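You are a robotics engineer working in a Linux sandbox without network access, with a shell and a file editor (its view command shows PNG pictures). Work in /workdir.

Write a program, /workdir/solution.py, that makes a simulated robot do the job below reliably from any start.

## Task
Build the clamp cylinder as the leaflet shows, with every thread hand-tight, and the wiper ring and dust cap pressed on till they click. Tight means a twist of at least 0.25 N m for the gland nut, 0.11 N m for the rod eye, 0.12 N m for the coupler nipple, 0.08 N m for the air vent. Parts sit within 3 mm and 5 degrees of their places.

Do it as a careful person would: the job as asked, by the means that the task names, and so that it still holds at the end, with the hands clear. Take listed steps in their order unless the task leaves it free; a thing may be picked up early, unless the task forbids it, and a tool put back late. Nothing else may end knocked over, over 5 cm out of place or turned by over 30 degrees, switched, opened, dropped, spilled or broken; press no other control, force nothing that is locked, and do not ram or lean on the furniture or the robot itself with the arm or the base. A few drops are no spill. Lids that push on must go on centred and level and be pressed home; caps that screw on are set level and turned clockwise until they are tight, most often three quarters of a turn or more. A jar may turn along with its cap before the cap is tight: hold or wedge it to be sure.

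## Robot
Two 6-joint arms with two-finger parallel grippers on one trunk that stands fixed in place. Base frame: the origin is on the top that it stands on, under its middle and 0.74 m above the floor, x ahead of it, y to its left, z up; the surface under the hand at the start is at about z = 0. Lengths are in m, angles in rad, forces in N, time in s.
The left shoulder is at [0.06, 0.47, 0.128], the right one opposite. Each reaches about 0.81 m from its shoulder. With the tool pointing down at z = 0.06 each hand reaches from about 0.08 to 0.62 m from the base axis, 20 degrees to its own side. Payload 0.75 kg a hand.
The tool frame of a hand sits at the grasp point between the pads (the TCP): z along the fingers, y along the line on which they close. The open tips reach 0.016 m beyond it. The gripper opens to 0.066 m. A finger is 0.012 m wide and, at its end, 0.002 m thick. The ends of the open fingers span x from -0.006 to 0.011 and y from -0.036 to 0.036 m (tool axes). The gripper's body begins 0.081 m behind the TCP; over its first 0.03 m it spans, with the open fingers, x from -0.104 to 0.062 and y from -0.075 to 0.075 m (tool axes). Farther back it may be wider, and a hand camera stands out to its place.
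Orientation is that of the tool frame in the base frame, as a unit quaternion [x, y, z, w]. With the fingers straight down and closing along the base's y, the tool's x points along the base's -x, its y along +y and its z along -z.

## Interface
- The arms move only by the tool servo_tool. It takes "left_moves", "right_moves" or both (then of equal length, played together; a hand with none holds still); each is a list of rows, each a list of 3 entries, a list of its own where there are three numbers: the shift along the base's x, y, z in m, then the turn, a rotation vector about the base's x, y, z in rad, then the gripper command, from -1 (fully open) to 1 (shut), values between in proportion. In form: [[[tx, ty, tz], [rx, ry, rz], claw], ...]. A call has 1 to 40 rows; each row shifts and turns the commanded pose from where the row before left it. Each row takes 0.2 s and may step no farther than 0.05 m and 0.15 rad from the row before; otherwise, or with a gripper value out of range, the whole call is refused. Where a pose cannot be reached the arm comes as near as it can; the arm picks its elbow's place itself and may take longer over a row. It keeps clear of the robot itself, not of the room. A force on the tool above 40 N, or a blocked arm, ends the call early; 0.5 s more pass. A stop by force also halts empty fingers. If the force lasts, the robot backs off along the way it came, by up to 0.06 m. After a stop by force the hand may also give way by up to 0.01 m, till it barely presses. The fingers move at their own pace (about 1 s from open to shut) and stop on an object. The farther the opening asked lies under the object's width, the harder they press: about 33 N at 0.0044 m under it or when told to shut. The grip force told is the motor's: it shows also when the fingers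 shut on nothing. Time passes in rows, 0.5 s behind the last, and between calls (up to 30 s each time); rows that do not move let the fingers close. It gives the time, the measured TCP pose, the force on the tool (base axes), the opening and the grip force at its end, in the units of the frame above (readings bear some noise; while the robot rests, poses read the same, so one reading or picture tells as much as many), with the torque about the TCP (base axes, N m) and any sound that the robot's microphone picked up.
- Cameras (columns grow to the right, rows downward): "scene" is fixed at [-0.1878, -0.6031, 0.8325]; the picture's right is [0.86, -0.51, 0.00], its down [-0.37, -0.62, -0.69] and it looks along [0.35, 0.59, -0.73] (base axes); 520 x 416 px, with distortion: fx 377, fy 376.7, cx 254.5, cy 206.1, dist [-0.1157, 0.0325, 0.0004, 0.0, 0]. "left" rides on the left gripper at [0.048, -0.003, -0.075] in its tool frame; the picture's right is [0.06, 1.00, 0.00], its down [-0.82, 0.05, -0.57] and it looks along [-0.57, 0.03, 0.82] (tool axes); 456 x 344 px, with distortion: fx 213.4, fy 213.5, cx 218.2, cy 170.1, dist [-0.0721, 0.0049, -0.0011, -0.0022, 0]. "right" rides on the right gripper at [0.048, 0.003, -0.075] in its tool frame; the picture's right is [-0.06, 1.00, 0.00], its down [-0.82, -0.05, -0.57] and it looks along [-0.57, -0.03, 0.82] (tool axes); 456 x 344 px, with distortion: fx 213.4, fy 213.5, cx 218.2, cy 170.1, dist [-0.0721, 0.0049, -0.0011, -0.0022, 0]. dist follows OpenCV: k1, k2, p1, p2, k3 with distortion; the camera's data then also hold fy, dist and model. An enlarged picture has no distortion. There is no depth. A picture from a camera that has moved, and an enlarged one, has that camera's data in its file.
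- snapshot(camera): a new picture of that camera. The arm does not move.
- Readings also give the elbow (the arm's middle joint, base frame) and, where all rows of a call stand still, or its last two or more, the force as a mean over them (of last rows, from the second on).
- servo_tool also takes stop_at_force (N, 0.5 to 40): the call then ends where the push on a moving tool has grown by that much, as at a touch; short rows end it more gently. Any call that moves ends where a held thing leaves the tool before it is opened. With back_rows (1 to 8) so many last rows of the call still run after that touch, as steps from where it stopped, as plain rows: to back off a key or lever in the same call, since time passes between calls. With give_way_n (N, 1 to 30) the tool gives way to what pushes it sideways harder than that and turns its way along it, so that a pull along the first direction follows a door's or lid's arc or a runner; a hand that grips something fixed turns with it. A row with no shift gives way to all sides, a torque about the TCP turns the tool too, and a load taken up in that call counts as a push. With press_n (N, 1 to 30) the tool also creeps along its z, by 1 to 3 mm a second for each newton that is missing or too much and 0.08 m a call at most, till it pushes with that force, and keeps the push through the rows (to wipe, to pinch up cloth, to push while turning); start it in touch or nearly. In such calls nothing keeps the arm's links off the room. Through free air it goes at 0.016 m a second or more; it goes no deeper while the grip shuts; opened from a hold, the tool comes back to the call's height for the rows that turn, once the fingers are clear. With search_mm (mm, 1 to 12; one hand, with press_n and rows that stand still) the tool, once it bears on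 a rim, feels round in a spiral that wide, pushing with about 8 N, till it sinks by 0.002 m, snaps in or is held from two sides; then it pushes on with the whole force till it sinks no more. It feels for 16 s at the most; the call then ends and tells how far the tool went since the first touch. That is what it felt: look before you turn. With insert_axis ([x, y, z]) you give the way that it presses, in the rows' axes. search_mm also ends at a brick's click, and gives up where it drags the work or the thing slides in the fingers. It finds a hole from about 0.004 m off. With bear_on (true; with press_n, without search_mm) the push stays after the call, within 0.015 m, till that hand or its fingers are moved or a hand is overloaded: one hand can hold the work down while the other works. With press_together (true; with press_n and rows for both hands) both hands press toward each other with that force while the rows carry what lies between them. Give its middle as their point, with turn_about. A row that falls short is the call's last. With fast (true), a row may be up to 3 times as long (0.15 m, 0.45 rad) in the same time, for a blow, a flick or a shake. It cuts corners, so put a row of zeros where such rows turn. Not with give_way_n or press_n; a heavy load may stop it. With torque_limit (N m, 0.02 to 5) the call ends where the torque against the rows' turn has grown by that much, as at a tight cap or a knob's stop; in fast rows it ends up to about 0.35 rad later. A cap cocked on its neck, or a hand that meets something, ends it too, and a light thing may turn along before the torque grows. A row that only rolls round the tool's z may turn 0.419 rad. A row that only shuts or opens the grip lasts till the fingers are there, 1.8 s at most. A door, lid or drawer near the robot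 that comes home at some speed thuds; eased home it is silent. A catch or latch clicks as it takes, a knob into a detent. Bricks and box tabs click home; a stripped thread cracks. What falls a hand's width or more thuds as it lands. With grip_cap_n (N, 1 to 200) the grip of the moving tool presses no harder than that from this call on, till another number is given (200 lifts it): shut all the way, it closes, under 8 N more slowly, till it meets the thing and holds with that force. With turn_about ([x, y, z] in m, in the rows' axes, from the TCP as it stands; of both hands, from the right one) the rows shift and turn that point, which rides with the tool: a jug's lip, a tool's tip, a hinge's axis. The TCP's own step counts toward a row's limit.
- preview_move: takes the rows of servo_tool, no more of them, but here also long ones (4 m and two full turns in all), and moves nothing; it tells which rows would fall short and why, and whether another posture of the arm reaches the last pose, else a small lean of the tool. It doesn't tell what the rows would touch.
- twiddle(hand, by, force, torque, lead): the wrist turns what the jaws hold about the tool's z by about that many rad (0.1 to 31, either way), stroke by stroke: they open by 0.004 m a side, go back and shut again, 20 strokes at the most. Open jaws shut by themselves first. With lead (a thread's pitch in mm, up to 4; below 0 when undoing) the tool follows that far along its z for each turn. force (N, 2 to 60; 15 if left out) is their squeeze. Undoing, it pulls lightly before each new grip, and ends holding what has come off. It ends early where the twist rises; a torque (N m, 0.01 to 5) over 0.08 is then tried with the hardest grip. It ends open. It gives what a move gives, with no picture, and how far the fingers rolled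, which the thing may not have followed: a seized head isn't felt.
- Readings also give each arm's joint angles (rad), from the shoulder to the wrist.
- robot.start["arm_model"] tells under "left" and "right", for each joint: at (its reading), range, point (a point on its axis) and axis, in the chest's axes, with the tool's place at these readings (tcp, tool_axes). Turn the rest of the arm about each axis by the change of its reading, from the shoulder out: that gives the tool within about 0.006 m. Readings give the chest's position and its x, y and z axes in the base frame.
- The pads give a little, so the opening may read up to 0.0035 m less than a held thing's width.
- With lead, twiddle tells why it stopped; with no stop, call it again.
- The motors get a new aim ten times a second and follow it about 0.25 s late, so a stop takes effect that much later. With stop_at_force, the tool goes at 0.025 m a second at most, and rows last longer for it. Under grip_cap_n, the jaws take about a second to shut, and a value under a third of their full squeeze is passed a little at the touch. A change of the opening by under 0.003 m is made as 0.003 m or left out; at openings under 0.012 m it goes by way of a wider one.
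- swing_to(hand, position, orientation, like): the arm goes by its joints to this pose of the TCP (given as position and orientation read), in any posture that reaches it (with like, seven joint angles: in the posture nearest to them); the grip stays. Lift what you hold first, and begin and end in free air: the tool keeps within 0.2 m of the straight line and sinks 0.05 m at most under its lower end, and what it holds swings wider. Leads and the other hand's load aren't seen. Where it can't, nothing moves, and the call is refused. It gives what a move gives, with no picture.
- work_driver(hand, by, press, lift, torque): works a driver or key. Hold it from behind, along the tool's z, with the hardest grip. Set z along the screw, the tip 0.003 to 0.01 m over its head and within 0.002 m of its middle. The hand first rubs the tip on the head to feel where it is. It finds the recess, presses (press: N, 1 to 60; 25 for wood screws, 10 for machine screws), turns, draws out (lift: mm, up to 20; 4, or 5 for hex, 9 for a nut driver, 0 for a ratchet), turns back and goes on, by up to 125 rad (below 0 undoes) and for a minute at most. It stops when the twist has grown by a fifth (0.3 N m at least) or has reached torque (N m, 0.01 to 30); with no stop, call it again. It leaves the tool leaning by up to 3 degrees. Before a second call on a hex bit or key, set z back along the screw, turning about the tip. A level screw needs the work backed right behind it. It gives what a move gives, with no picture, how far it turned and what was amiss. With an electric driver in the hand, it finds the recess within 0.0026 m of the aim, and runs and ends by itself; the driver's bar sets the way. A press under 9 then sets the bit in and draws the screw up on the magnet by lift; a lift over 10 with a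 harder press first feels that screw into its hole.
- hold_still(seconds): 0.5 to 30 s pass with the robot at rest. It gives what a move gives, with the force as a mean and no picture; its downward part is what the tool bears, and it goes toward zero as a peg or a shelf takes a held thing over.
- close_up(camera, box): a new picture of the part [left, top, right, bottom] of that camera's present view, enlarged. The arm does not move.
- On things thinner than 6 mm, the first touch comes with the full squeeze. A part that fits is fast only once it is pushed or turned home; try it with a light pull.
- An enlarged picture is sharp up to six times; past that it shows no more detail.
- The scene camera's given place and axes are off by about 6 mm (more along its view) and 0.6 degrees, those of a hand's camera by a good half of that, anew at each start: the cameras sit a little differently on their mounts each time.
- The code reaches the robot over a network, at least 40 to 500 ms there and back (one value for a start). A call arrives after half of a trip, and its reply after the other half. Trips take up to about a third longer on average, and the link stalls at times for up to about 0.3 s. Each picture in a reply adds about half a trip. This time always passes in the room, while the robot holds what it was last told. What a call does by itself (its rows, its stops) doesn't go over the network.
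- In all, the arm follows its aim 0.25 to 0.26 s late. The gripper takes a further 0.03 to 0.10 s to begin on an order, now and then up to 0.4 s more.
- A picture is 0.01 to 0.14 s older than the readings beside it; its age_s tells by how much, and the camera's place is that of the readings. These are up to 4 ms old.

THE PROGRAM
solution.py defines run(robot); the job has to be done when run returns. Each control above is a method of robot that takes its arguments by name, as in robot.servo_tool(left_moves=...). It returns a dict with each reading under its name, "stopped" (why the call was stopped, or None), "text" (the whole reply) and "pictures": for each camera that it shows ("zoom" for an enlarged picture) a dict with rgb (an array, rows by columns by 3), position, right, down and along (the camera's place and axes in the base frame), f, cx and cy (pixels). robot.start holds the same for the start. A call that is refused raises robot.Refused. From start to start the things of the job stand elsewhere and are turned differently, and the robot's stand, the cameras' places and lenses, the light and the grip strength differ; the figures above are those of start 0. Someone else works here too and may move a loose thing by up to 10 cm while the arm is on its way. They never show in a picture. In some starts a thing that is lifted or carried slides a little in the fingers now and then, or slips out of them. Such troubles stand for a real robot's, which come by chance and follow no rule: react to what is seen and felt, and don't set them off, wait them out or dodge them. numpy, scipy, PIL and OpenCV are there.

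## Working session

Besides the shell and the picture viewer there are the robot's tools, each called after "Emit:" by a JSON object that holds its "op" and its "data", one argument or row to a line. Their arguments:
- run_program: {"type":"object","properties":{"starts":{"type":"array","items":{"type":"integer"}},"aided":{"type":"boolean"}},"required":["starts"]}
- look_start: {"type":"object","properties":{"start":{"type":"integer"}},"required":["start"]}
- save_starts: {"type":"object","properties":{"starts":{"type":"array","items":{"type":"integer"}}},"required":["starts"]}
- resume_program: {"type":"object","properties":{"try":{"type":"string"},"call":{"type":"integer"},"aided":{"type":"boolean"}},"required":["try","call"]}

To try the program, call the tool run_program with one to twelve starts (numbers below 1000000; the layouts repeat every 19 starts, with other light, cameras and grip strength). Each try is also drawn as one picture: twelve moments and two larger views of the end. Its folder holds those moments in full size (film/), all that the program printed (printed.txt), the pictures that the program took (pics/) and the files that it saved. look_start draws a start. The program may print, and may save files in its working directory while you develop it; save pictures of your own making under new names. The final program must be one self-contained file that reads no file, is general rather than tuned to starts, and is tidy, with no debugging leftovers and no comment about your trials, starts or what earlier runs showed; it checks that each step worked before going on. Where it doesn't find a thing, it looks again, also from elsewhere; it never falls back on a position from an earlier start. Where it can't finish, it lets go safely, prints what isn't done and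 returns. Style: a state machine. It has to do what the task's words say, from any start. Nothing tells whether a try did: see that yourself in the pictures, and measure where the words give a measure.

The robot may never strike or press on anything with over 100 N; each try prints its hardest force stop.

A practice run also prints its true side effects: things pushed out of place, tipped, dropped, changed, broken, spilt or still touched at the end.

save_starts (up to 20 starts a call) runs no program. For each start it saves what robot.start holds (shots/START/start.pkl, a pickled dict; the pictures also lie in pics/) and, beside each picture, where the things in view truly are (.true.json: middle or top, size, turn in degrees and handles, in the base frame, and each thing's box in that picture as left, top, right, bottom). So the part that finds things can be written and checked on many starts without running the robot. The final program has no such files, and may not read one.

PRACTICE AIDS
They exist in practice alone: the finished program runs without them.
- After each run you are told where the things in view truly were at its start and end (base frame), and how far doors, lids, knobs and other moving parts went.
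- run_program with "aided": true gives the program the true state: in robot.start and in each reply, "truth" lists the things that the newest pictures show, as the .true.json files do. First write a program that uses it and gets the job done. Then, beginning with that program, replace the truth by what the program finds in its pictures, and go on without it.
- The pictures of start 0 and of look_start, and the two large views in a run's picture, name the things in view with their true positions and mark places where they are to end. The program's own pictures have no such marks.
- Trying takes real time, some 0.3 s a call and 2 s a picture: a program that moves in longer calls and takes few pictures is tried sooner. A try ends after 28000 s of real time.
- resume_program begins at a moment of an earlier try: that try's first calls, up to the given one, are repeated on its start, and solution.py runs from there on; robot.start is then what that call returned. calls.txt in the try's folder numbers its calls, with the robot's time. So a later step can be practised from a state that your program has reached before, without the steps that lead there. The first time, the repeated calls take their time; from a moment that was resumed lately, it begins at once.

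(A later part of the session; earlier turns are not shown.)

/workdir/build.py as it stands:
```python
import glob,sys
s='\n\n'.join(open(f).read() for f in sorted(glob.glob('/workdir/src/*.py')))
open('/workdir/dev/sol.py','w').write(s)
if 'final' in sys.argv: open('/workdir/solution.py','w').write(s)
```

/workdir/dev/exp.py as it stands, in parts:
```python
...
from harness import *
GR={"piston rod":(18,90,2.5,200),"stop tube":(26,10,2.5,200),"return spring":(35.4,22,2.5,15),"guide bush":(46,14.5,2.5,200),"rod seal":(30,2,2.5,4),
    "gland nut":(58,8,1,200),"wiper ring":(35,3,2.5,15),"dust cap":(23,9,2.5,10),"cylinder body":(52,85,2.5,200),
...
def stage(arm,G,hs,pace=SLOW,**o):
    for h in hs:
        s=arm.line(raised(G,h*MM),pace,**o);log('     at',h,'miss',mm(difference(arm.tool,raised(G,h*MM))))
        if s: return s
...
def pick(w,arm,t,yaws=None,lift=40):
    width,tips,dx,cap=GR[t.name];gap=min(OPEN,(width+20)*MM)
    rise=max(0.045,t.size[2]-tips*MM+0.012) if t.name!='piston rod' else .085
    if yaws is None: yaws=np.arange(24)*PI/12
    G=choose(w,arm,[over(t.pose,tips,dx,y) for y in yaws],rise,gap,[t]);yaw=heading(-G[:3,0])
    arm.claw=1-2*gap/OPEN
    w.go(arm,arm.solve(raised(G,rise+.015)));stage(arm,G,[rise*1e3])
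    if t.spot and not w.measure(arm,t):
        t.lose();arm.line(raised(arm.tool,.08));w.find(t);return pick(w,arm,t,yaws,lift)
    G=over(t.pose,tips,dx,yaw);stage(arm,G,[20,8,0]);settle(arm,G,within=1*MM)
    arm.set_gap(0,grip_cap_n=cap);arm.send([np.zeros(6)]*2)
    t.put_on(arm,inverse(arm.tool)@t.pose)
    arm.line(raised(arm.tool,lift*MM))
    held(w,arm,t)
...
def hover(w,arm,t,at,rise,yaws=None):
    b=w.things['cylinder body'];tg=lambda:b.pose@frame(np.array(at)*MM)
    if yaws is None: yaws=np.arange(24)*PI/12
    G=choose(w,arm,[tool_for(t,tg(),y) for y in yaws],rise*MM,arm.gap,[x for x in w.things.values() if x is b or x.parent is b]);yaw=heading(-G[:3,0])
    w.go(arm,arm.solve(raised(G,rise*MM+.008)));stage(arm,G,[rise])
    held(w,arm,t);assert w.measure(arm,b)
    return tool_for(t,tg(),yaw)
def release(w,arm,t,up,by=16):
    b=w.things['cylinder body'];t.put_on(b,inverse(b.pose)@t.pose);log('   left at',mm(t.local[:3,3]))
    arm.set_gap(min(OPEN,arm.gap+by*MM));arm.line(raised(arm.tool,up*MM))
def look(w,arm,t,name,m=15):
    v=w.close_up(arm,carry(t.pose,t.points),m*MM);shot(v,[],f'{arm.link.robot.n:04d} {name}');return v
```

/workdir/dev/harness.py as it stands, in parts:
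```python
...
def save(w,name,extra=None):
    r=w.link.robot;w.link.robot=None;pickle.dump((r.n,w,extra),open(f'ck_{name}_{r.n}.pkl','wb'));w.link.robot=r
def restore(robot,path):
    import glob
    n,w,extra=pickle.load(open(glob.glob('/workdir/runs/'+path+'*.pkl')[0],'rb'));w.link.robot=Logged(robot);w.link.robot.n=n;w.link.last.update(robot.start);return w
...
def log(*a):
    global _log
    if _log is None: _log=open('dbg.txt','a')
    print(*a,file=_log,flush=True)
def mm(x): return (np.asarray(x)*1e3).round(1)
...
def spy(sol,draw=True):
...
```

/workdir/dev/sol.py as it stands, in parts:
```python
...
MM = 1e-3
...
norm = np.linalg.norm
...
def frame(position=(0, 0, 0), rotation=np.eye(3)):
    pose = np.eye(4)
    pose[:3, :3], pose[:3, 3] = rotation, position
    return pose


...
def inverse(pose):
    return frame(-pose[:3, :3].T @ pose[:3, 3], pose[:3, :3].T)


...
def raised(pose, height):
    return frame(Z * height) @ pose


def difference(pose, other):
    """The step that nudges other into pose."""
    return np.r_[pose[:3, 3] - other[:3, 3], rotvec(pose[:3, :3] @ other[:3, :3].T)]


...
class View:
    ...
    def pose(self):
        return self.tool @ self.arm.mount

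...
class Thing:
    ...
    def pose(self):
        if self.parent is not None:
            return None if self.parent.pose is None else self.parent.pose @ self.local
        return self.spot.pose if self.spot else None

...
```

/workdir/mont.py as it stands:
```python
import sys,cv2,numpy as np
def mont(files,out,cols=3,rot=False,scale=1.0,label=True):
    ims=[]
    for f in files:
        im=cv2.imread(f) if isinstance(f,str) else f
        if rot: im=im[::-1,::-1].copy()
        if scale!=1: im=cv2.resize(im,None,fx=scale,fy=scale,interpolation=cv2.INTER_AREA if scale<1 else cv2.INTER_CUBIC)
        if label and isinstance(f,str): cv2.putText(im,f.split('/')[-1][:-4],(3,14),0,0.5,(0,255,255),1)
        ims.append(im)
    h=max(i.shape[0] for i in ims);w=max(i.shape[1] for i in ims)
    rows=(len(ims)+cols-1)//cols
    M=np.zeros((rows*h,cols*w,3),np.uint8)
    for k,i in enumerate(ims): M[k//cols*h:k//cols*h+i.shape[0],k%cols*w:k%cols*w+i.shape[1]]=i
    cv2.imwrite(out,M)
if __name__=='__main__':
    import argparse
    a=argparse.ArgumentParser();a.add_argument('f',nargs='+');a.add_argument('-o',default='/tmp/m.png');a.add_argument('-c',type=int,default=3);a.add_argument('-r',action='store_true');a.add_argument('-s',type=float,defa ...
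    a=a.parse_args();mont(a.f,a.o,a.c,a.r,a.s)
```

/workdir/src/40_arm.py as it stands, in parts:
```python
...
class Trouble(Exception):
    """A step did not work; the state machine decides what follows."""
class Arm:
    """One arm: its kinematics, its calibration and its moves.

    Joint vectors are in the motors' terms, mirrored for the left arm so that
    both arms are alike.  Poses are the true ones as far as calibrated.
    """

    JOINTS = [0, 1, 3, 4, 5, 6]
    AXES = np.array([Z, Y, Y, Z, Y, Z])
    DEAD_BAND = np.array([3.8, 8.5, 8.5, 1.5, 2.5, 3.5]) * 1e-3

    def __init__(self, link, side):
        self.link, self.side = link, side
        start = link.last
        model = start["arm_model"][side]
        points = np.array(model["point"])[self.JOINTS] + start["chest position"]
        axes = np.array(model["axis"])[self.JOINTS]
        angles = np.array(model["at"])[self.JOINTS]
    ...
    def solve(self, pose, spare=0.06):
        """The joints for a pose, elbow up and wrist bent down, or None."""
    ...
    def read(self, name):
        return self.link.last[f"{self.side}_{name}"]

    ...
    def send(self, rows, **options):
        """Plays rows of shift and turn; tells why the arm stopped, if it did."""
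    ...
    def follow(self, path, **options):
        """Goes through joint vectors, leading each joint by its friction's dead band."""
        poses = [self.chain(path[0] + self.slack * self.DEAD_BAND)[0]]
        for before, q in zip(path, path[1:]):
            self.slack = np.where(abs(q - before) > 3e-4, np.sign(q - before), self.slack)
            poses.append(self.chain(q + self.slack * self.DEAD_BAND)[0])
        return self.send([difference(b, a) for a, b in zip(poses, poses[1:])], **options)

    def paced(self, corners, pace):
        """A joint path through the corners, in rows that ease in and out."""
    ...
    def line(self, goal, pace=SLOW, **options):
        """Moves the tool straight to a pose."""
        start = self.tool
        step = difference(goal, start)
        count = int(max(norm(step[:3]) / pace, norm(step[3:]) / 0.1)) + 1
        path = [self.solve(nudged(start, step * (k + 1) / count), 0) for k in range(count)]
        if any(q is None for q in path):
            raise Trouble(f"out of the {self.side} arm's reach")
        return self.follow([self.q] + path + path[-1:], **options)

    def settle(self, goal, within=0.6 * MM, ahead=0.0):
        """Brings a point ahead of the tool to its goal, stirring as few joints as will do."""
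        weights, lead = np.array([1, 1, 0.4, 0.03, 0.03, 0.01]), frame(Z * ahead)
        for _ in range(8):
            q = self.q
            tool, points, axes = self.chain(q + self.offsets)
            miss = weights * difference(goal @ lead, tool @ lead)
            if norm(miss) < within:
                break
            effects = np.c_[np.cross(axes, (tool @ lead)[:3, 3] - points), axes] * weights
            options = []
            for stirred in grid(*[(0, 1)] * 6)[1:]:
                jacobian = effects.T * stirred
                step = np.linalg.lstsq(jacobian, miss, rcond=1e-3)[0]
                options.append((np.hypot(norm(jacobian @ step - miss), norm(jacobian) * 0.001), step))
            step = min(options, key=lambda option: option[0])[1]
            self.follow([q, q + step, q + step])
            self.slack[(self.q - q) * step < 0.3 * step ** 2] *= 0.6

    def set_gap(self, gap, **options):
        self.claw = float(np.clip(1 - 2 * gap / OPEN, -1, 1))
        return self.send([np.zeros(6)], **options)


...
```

Emit:
{"op": "resume_program", "data": {
  "try": "017_start10",
  "call": 149
}}

```text
start 10: the program ran to its end; ended at 858 s after 514 calls; force stops 0; side effects: none; picture: runs/023_start10/film.png
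truly, at the start (base frame, m): cylinder body middle [0.217, 0.006, 0.056], turned -89.0 degrees; piston rod middle [0.222, 0.146, 0.08], turned 176.0 degrees; stop tube middle [0.087, 0.164, 0.015], turned 129.0 degrees; return spring middle [0.172, 0.371, 0.027], turned 107.0 degrees; guide bush middle [0.299, -0.049, 0.011], turned 89.0 degrees; rod seal middle [0.121, -0.048, 0.004], turned 141.0 degrees; coupler nipple middle [0.096, -0.103, 0.011], turned 107.0 degrees; air vent middle [0.273, -0.387, 0.009], turned 112.0 degrees; dust cap middle [0.317, -0.176, 0.011], turned -98.0 degrees; gland nut middle [0.13, -0.338, 0.02], turned 80.0 degrees; wiper ring middle [0.226, -0.198, 0.006], turned 82.0 degrees; rod eye middle [0.233, -0.125, 0.011], turned -57.0 degrees; leaflet middle [0.453, 0.107, 0.133], turned -95.0 degrees; fitting holder middle [0.1, -0.225, 0.01], turned -90.0 degrees
truly, at the end (base frame, m): cylinder body middle [0.217, 0.006, 0.056], turned -89.0 degrees; piston rod middle [0.217, 0.017, 0.104], turned 162.0 degrees; stop tube middle [0.216, 0.017, 0.059], turned 94.0 degrees; return spring middle [0.217, 0.017, 0.071], turned 78.0 degrees; guide bush middle [0.299, -0.049, 0.011], turned 89.0 degrees; rod seal middle [0.121, -0.048, 0.004], turned 141.0 degrees; coupler nipple middle [0.096, -0.103, 0.011], turned 107.0 degrees; air vent middle [0.273, -0.387, 0.009], turned 112.0 degrees; dust cap middle [0.317, -0.176, 0.011], turned -98.0 degrees; gland nut middle [0.13, -0.338, 0.02], turned 80.0 degrees; wiper ring middle [0.226, -0.198, 0.006], turned 82.0 degrees; rod eye middle [0.233, -0.125, 0.011], turned -57.0 degrees; fitting holder middle [0.1, -0.225, 0.01], turned -90.0 degrees; leaflet middle [0.453, 0.107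, 0.133], turned -95.0 degrees
```

```bash
cd /workdir && cat runs/023*/dbg.txt
```

```text
r 0.53 S 0
    rad [2.  2.1 0.6 1.4 0.7 1.2 1.6] last mean 1.1
    tan [1.3 0.5 0.7 0.8 0.8 0.8 0.8] last mean 0.2
    z [4.3 2.8 4.7 2.1 2.8 2.1 3.1] last mean 1.8
    pitch [ 9.2 11.9  5.9  6.   5.8  9.7  6.9] last mean -0.7
    side [3.4 3.4 3.5 3.4 3.4 3.4 3.4] last mean -0.3
r 0.53 S 1
    rad [2.4 2.3 0.4 1.7 0.8 1.1 1.4] last mean 0.8
    tan [2.2 1.  0.7 0.5 0.4 0.4 0.5] last mean 0.2
    z [5.5 3.4 5.1 2.6 4.  2.6 3.2] last mean 1.3
    pitch [ 8.1 14.   9.1  9.5  8.1 11.   8.8] last mean 2.3
    side [2.3 2.4 2.4 2.4 2.4 2.5 2.6] last mean -0.1
r 0.53 S 2
    rad [2.1 0.5 0.6 0.8 0.5 0.6 1.6] last mean 1.2
    tan [1.9 0.8 0.9 1.3 0.8 0.8 0.8] last mean -0.2
    z [4.8 3.9 2.  1.4 2.3 3.3 5. ] last mean 3.3
    pitch [9.4 4.3 4.9 6.5 3.2 4.3 8.6] last mean -6.8
    side [2.5 1.9 3.2 1.8 2.2 2.3 2.3] last mean -0.4
r 0.53 S 3
    rad [1.8 2.  1.7 0.7 0.7 0.7 1.9] last mean 1.7
    tan [1.5 0.9 0.6 0.6 0.7 0.6 0.7] last mean -0.4
    z [3.9 3.4 1.9 2.2 2.3 1.7 3.8] last mean 3.0
    pitch [ 8.7 12.1 11.8  9.   7.5  8.   7.1] last mean -4.6
    side [2.8 2.9 3.2 3.3 3.3 3.1 3.1] last mean -0.4
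r 0.42 S 0
    rad [1.2 1.5 1.1 1.2 0.7 1.1 2.2] last mean 1.6
    tan [1.5 0.7 0.7 0.7 0.7 0.6 0.6] last mean 0.1
    z [2.1 1.9 2.3 2.4 1.4 1.7 4.1] last mean 3.4
    pitch [ 5.8  9.4  8.4  9.9  9.4 10.8  9.9] last mean -5.8
    side [2.1 1.8 1.9 1.2 1.3 1.2 1.3] last mean -0.4
r 0.42 S 1
    rad [1.4 1.7 1.3 1.  1.  1.  1.6] last mean 1.4
    tan [1.6 0.8 0.7 0.4 0.4 0.4 0.6] last mean -0.0
    z [2.3 1.2 2.4 2.9 2.3 1.7 3.4] last mean 2.1
    pitch [7.7 8.7 9.7 8.8 7.6 5.7 7.7] last mean -6.8
    side [3.1 3.6 4.2 4.2 4.3 4.2 4.4] last mean -0.5
r 0.42 S 2
    rad [1.1 0.7 0.3 0.6 0.7 0.5 1.2] last mean 0.5
    tan [1.8 1.  1.  0.8 1.  0.6 0.8] last mean 0.2
    z [2.1 1.2 0.8 1.2 1.2 1.1 2.8] last mean 1.8
    pitch [3.6 3.  2.  3.3 3.4 2.8 7. ] last mean -4.5
    side [2.5 2.6 1.7 1.2 1.9 2.  1.9] last mean 0.7
r 0.42 S 3
    rad [1.4 1.3 1.4 1.  0.9 1.  1.7] last mean 1.0
    tan [1.7 1.2 0.7 0.5 0.4 0.5 0.5] last mean 0.2
    z [1.8 1.7 1.6 1.7 2.  1.7 3.1] last mean 2.5
    pitch [ 3.9  4.8  7.8  7.6  9.2 11.4  8.5] last mean -0.9
    side [2.3 2.4 2.4 2.4 2.4 2.5 2.4] last mean -1.1
```

```bash
cd /workdir && python3 - <<'E'
s=open('src/40_arm.py').read()
i=s.index("    def settle(");j=s.index("    def set_gap(")
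s=s[:i]+'''    def correct(self, goal):
        """One short step to a pose, which leaves alone the joints that are nearly right."""
        q, aim = self.q, self.solve(goal, 0)
        if aim is None:
            raise Trouble(f"out of the {self.side} arm's reach")
        return self.follow(self.paced([q, np.where(abs(aim - q) < 7e-4, q, aim)], 20 * MM))

    def settle(self, goal, aside=0.7 * MM, height=2 * MM, ahead=0.02):
        """Corrects the tool until a point ahead of it is near enough to its goal."""
        lead = frame(Z * ahead)
        for _ in range(8):
            miss = difference(goal @ lead, self.tool @ lead)
            if norm(miss[:2]) < aside and abs(miss[2]) < height and norm(miss[3:]) < 0.02:
                break
            self.correct(goal)

'''+s[j:]
s=s.replace("np.array([3.8, 8.5, 8.5, 1.5, 2.5, 3.5]) * 1e-3","np.array([3.2, 5.5, 5, 0.5, 0.5, 2]) * 1e-3")
s=s.replace("self.follow([self.q] + path + path[-1:], **options)","self.follow([self.q] + path, **options)")
open('src/40_arm.py','w').write(s)
s=open('dev/exp.py').read()
s=s.replace("stage(arm,G,[20,8,0]);settle(arm,G,within=1*MM)","stage(arm,G,[14,5,0]);settle(arm,G,aside=1.3*MM,height=1.5*MM)")
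s=s.replace("arm.set_gap(0,grip_cap_n=cap);arm.send([np.zeros(6)]*2)","arm.set_gap(0,grip_cap_n=cap)")
s=s.replace('"guide bush":(46,14.5,','"guide bush":(46,11,')
s+='''def press(arm,n,rows=5,**o): return arm.send([np.zeros(6)]*rows,press_n=n,**o)
def where(w,t,name=''): b=w.things['cylinder body'];log('   ',name,t,'in body frame',mm((inverse(b.pose)@t.pose)[:3,3]),'axis',mm(t.pose[:2,2]))
'''
open('dev/exp.py','w').write(s)
E
python3 build.py; cat > solution.py <<'E'
import sys; sys.path.insert(0,'/workdir/dev')
from exp import *
def run(robot):
    spy(sol);w=restore(robot,'017_start10/ck_parked');L,R=w.arms;T=w.things;b=T['cylinder body']
    t=T['guide bush'];pick(w,R,t)
    G=hover(w,R,t,(0,0,98),95);settle(R,raised(G,.09),ahead=.03)
    stage(R,G,[65,20]);press(R,5);where(w,t);release(w,R,t,75,12);t.local=frame(Z*.098);look(w,R,t,'bush in');save(w,'bushin')
    t=T['rod seal'];pick(w,R,t)
    G=hover(w,R,t,(0,0,120),72);settle(R,raised(G,.067),ahead=.018)
    stage(R,G,[40,10]);press(R,5);where(w,t);release(w,R,t,75,12);look(w,R,t,'seal in');save(w,'sealin')
    t=T['gland nut'];pick(w,R,t)
    G=hover(w,R,t,(0,0,99),95);settle(R,raised(G,.09),ahead=.024)
    stage(R,G,[45,25]);settle(R,raised(G,.02),ahead=.024);save(w,'nutover',G)
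    press(R,5);where(w,t);look(w,R,t,'nut on');save(w,'nuton',G)
E
```

```text
(no output)
```

Emit:
{"op": "resume_program", "data": {
  "try": "017_start10",
  "call": 149
}}

```text
start 10: the program ran to its end; ended at 392 s after 92 calls; force stops 0; side effects: hc gland is still touched; picture: runs/024_start10/film.png
truly, at the start (base frame, m): cylinder body middle [0.217, 0.006, 0.056], turned -89.0 degrees; piston rod middle [0.222, 0.146, 0.08], turned 176.0 degrees; stop tube middle [0.087, 0.164, 0.015], turned 129.0 degrees; return spring middle [0.172, 0.371, 0.027], turned 107.0 degrees; guide bush middle [0.299, -0.049, 0.011], turned 89.0 degrees; rod seal middle [0.121, -0.048, 0.004], turned 141.0 degrees; coupler nipple middle [0.096, -0.103, 0.011], turned 107.0 degrees; air vent middle [0.273, -0.387, 0.009], turned 112.0 degrees; dust cap middle [0.317, -0.176, 0.011], turned -98.0 degrees; gland nut middle [0.13, -0.338, 0.02], turned 80.0 degrees; wiper ring middle [0.226, -0.198, 0.006], turned 82.0 degrees; rod eye middle [0.233, -0.125, 0.011], turned -57.0 degrees; leaflet middle [0.453, 0.107, 0.133], turned -95.0 degrees; fitting holder middle [0.1, -0.225, 0.01], turned -90.0 degrees
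truly, at the end (base frame, m): cylinder body middle [0.217, 0.006, 0.056], turned -89.0 degrees; piston rod middle [0.217, 0.017, 0.104], turned 163.0 degrees; stop tube middle [0.217, 0.018, 0.059], turned 94.0 degrees; return spring middle [0.218, 0.018, 0.071], turned 79.0 degrees; guide bush middle [0.217, 0.017, 0.109], turned 103.0 degrees; rod seal middle [0.217, 0.017, 0.139], turned 94.0 degrees; coupler nipple middle [0.096, -0.103, 0.011], turned 107.0 degrees; air vent middle [0.273, -0.387, 0.009], turned 112.0 degrees; dust cap middle [0.317, -0.176, 0.011], turned -98.0 degrees; gland nut middle [0.217, 0.017, 0.134], turned 95.0 degrees; wiper ring middle [0.226, -0.198, 0.006], turned 82.0 degrees; rod eye middle [0.233, -0.125, 0.011], turned -57.0 degrees; leaflet middle [0.453, 0.107, 0.133], turned -95.0 degrees; fitting holder middle [0.1, -0.225, 0.01], turned -90.0 degrees
```

```bash
cd /workdir/runs/024* && cut -c1-230 dbg.txt | grep -v 'servo . [1] *\[' | tail -70 ; python3 ../../mont.py v_*.png -c 5 -s 0.6 -o /tmp/a.png
```

```text
   177 t301 servo r 15  [218.5  19.2 216.5] F 4 14 2 Tz -0.09 roll -0.017 gap 45.2 33   
     at 95 miss [-0.7 -0.9  1.5  4.4  3.2  0.3]
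   held guide bush e0.69 n262 [ 0.3  0.6 23.6] axis [  -8.6   -9.5 -999.9] change [-0.   0.2 -0.  -7.2 -0.8  1.4]
   zoom 180 cylinder body q0.84 e0.74 n266 [214.5   6.8  57.2] [-0.3 -0.2  0.6 -3.  -0.2  1.1]
     settled [-0.6 -0.9  6.5  7.  10.   0.3] -> [ 0.4  0.3  0.6  4.5 -4.8 -1.4] in 4
   185 t309 servo r 4  [217.8  12.7 181.4] F 4 13 0 Tz 0.02 roll -0.021 gap 45.2 33   
     at 65 miss [-0.5  0.2 -4.9 -9.4  5.4 -0. ]
   186 t311 servo r 6  [216.9  10.5 140.7] F 4 10 -0 Tz 0.04 roll -0.021 gap 45.2 34   
     at 20 miss [-1.2 -1.7 -0.5 -4.9  4.9  0.8]
   187 t312 servo r 5 {'press_n': 5} [217.5  12.3 131.7] F 5 12 2 Tz 0.08 roll -0.021 gap 45.2 33   
     guide bush in body frame [ -0.5  -0.6 108.6] axis [ -0.5 -12.5]
   left at [ -0.5  -0.6 108.6]
   189 t316 servo r 10  [218.   11.5 209.7] F -3 -9 -4 Tz -0.06 roll -0.021 gap 57.3 0   
  choose room 14.0 q [ 1.4   0.4   1.74  0.05  1.01 -0.64]
   191 t321 servo r 15  [117.4 -53.6  80.3] F 0 -0 2 Tz -0.04 roll -0.649 gap 50.3 0   
   192 t322 servo r 3  [119.7 -53.1  62.8] F -0 1 2 Tz 0.05 roll -0.644 gap 50.3 0   
     at 45.0 miss [-1.  -0.5  0.3  5.4  2.4  4.9]
   zoom 193 rod seal q0.77 e0.81 n201 [118.7 -48.9   3.2] [-0.7 -0.1 -0.8  2.   2.6  0.5]
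   194 t324 servo r 4  [120.8 -53.8  31.3] F 1 1 2 Tz 0.02 roll -0.637 gap 50.3 0   
     at 14 miss [-0.  -0.9 -0.2 -1.3  0.5 -1.1]
   195 t326 servo r 2  [121.3 -52.8  22.8] F 1 0 2 Tz 0.02 roll -0.637 gap 50.3 0   
     at 5 miss [ 0.3  0.1  0.3 -1.5  0.4 -1.4]
     at 0 miss [ 0.8 -0.5 -0.3 -6.4 -2.2  0.9]
     settled [ 0.8 -0.5 -0.3 -6.4 -2.2  0.9] -> [ 0.8 -0.5 -0.3 -6.4 -2.2  0.9] in 0
   197 t330 servo r 1 {'grip_cap_n': 4} [121.6 -54.3  16.2] F 1 2 7 Tz 0.02 roll -0.637 gap 29.3 4   
   198 t332 servo r 6  [121.4 -54.2  51.7] F 0 1 -4 Tz 0.01 roll -0.637 gap 29.3 4   
   held rod seal e0.64 n195 [ 0.4  0.3 17.6] axis [   8.8   -5.  -999.9] change [-0.6  0.4  1.  -4.1 -2.6  0.3]
  choose room 30.0 q [ 1.24  0.57  1.03  0.05  1.56 -0.02]
   200 t337 servo r 16  [219.2  20.7 213. ] F 4 11 4 Tz 0.02 roll -0.016 gap 29.3 4   
   201 t338 servo r 2  [218.   13.1 210.5] F 3 11 4 Tz -0.07 roll -0.016 gap 29.3 4   
     at 72 miss [-0.6 -0.1  1.2  3.2  0.5 -5.6]
   held rod seal e0.63 n195 [ 0.3  0.3 17.9] axis [  10.7   -5.1 -999.9] change [-0.1  0.   0.3 -0.1 -1.9 -0.8]
   zoom 203 cylinder body q0.83 e0.70 n256 [214.8   7.   57.1] [-0.   0.   0.5 -2.3 -0.1  1. ]
     settled [-0.6 -0.   5.9  5.1  0.1 -5.6] -> [-0.5  0.1  0.9 -1.5  2.2  2.3] in 8
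   212 t348 servo r 4  [218.6  14.8 179.1] F 4 9 6 Tz 0.04 roll -0.024 gap 29.6 4   
     at 40 miss [ 0.3  1.9  1.7  7.1 -0.4  2.4]
   213 t350 servo r 4  [218.3  10.1 142.4] F -1 -3 0 Tz -0.04 roll -0.023 gap 19.9 6 stopped in row 4 (right hand): the held thing left the tool; the commanded pose is now the measured one  {'stopped in row 4 (right hand)': 'the h
     at 10 miss [  0.3  -2.6  -5.1 -14.2   0.8   1.2]
   214 t352 servo r 5 {'press_n': 5} [218.1  11.9 137.4] F 1 2 5 Tz 0.03 roll -0.023 gap 17.9 3   
     rod seal in body frame [  0.7   0.1 120. ] axis [-2.  -2.3]
   left at [  0.7   0.1 120. ]
   216 t356 servo r 10  [218.9  11.1 205.6] F -4 -11 -3 Tz 0.0 roll -0.026 gap 30.0 0   
  choose room 18.5 q [ 1.03 -0.44  2.75  0.05  0.84  0.03]
   218 t362 servo r 16  [ 124.6 -343.6   91.7] F 2 2 1 Tz 0.08 roll 0.042 gap 65.9 0   
   219 t364 servo r 4  [ 127.5 -341.8   67.1] F 0 0 2 Tz 0.02 roll 0.017 gap 65.9 0   
     at 45.0 miss [ 0.4 -0.4  0.4  3.   3.   2.9]
   zoom 220 gland nut q0.78 e0.71 n403 [ 133.6 -338.2   21.2] [0.1 1.5 1.7 2.5 0.2 0.1]
   221 t366 servo r 4  [ 128.5 -340.4   35.9] F 0 1 2 Tz -0.05 roll 0.037 gap 65.9 0   
     at 14 miss [ 0.2  0.7 -0.8 -2.6  0.6 -1.8]
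   222 t367 servo r 2  [ 128.  -341.8   26.9] F -0 2 3 Tz 0.03 roll 0.035 gap 65.9 0   
     at 5 miss [-0.4 -0.5 -0.7 -1.   0.  -0.7]
     at 0 miss [ 0.6  0.5 -0.1 -1.6  0.1 -4.8]
     settled [ 0.6  0.5 -0.1 -1.6  0.1 -4.8] -> [ 0.6  0.5 -0.1 -1.6  0.1 -4.8] in 0
   224 t370 servo r 1 {'grip_cap_n': 200} [ 129.1 -341.1   22.4] F -0 -2 8 Tz -0.01 roll 0.037 gap 57.7 33   
   225 t372 servo r 6  [ 128.6 -340.1   60.1] F 1 -1 -6 Tz 0.03 roll 0.04 gap 57.7 33   
   held gland nut e0.68 n408 [ 1.9 -0.  22.6] axis [   -1.1    -0.4 -1000. ] change [ 0.3 -0.3 -1.1  0.2  2.   0.1]
  choose room 30.0 q [ 1.23  0.58  1.08  0.05  1.5  -0.02]
   227 t378 servo r 17  [220.3  18.  213.8] F -3 -12 -8 Tz -0.05 roll -0.024 gap 57.7 32   
     at 95 miss [  1.5   2.3  -8.3 -20.8   6.6  -0.3]
   held gland nut e0.65 n403 [ 1.9 -0.  22.7] axis [   -3.1     0.7 -1000. ] change [ 0.1 -0.   0.1  1.1  2.   0.9]
   zoom 230 cylinder body q0.84 e0.71 n200 [215.    6.8  57. ] [ 0.1 -0.1  0.4 -0.8  0.9 -0.2]
     settled [  1.5   2.3  -3.3 -23.    6.1  -0.3] -> [-0.1 -0.3 -0.5 -0.6  0.3  1. ] in 1
   232 t383 servo r 6  [217.8  12.3 171.6] F 4 11 2 Tz -0.06 roll -0.024 gap 57.7 32   
     at 45 miss [-0.6 -2.1  5.5 15.6 -5.8  0.9]
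   233 t384 servo r 4  [218.7  14.8 167.4] F 1 1 16 Tz 0.05 roll -0.024 gap 57.7 33   
     at 25 miss [  0.3   0.4  21.4  39.3 -13.3   0.8]
   234 t386 servo r 4  [218.6  14.3 135.8] F 1 -2 6 Tz -0.01 roll -0.024 gap 57.7 33   
     settled [  0.3   0.4  26.4  39.3 -13.3   0.8] -> [ 0.6 -0.1 -1.8 -3.2 -2.   0.8] in 6
   240 t392 servo r 5 {'press_n': 5} [219.   14.4 135.1] F 4 9 4 Tz 0.04 roll -0.024 gap 57.7 33   
     gland nut in body frame [ -0.6   0.8 113. ] axis [ -8.1 -16.2]
```

View /tmp/a.png

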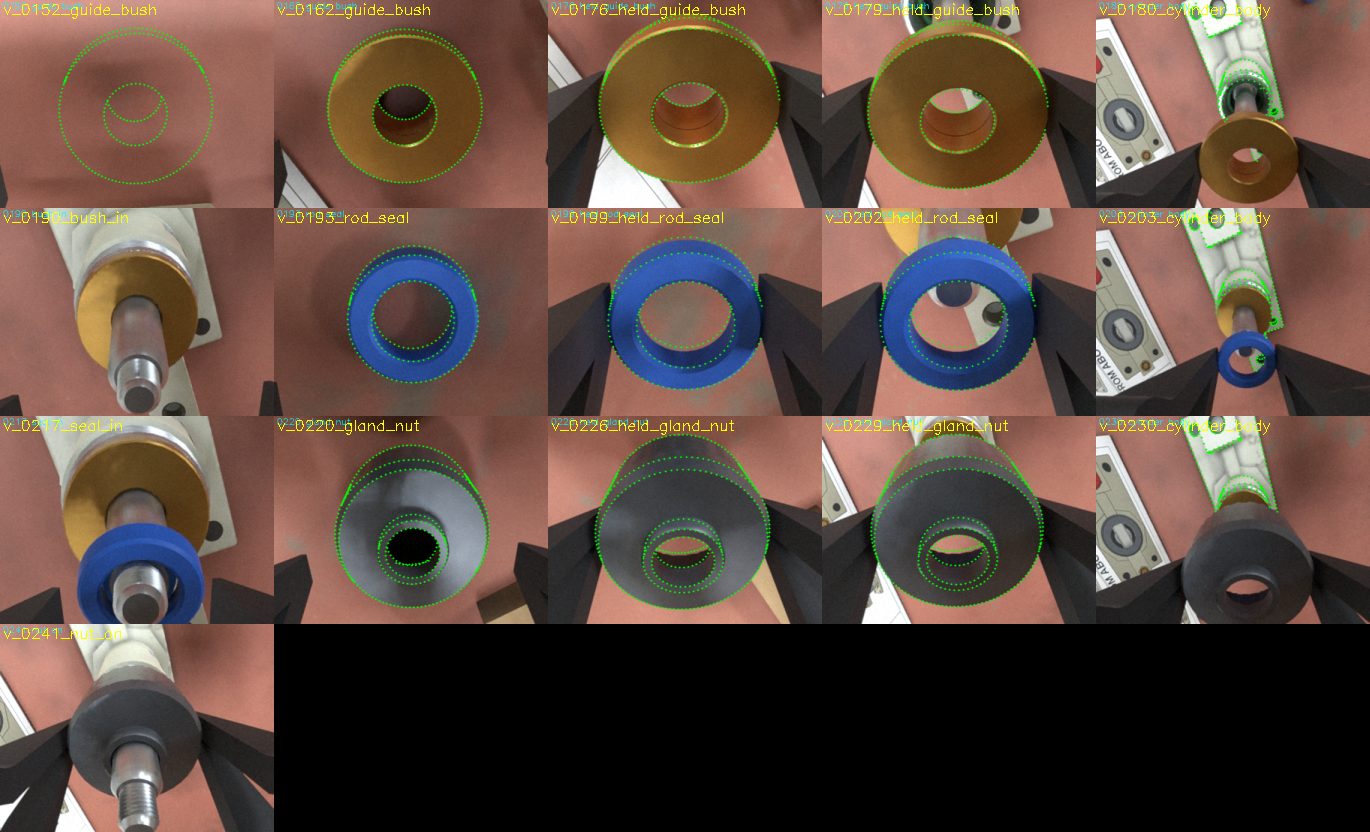

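```bash
cd /workdir; ls; ls src dev; wc -l src/*.py dev/*.py; cat build.py
```

```text
build.py
dev
mont.py
pics
runs
shots
solution.py
src
start0
dev:
__pycache__
exp.py
fake.py
harness.py
kin.py
lab.py
plan_survey.py
replay.py
shapefit.py
shapes.py
sol.py
t1.py
t2.py
t3.py
t4.py
t5.py
t6.py
t7.py
t8.py
t9.py
vis.py
xlib.py

src:
10_maths.py
20_solids.py
30_shapes.py
40_arm.py
50_view.py
55_calib.py
60_things.py
65_world.py
    92 src/10_maths.py
   149 src/20_solids.py
    76 src/30_shapes.py
   225 src/40_arm.py
   192 src/50_view.py
    63 src/55_calib.py
   109 src/60_things.py
   297 src/65_world.py
    64 dev/exp.py
     9 dev/fake.py
    63 dev/harness.py
    34 dev/kin.py
    66 dev/lab.py
    22 dev/plan_survey.py
    17 dev/replay.py
    50 dev/shapefit.py
    16 dev/shapes.py
  1217 dev/sol.py
    11 dev/t1.py
     8 dev/t2.py
    32 dev/t3.py
     7 dev/t4.py
    16 dev/t5.py
    40 dev/t6.py
    14 dev/t7.py
    15 dev/t8.py
    15 dev/t9.py
   123 dev/vis.py
    59 dev/xlib.py
  3101 total
import glob,sys
s='\n\n'.join(open(f).read() for f in sorted(glob.glob('/workdir/src/*.py')))
open('/workdir/dev/sol.py','w').write(s)
if 'final' in sys.argv: open('/workdir/solution.py','w').write(s)
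```

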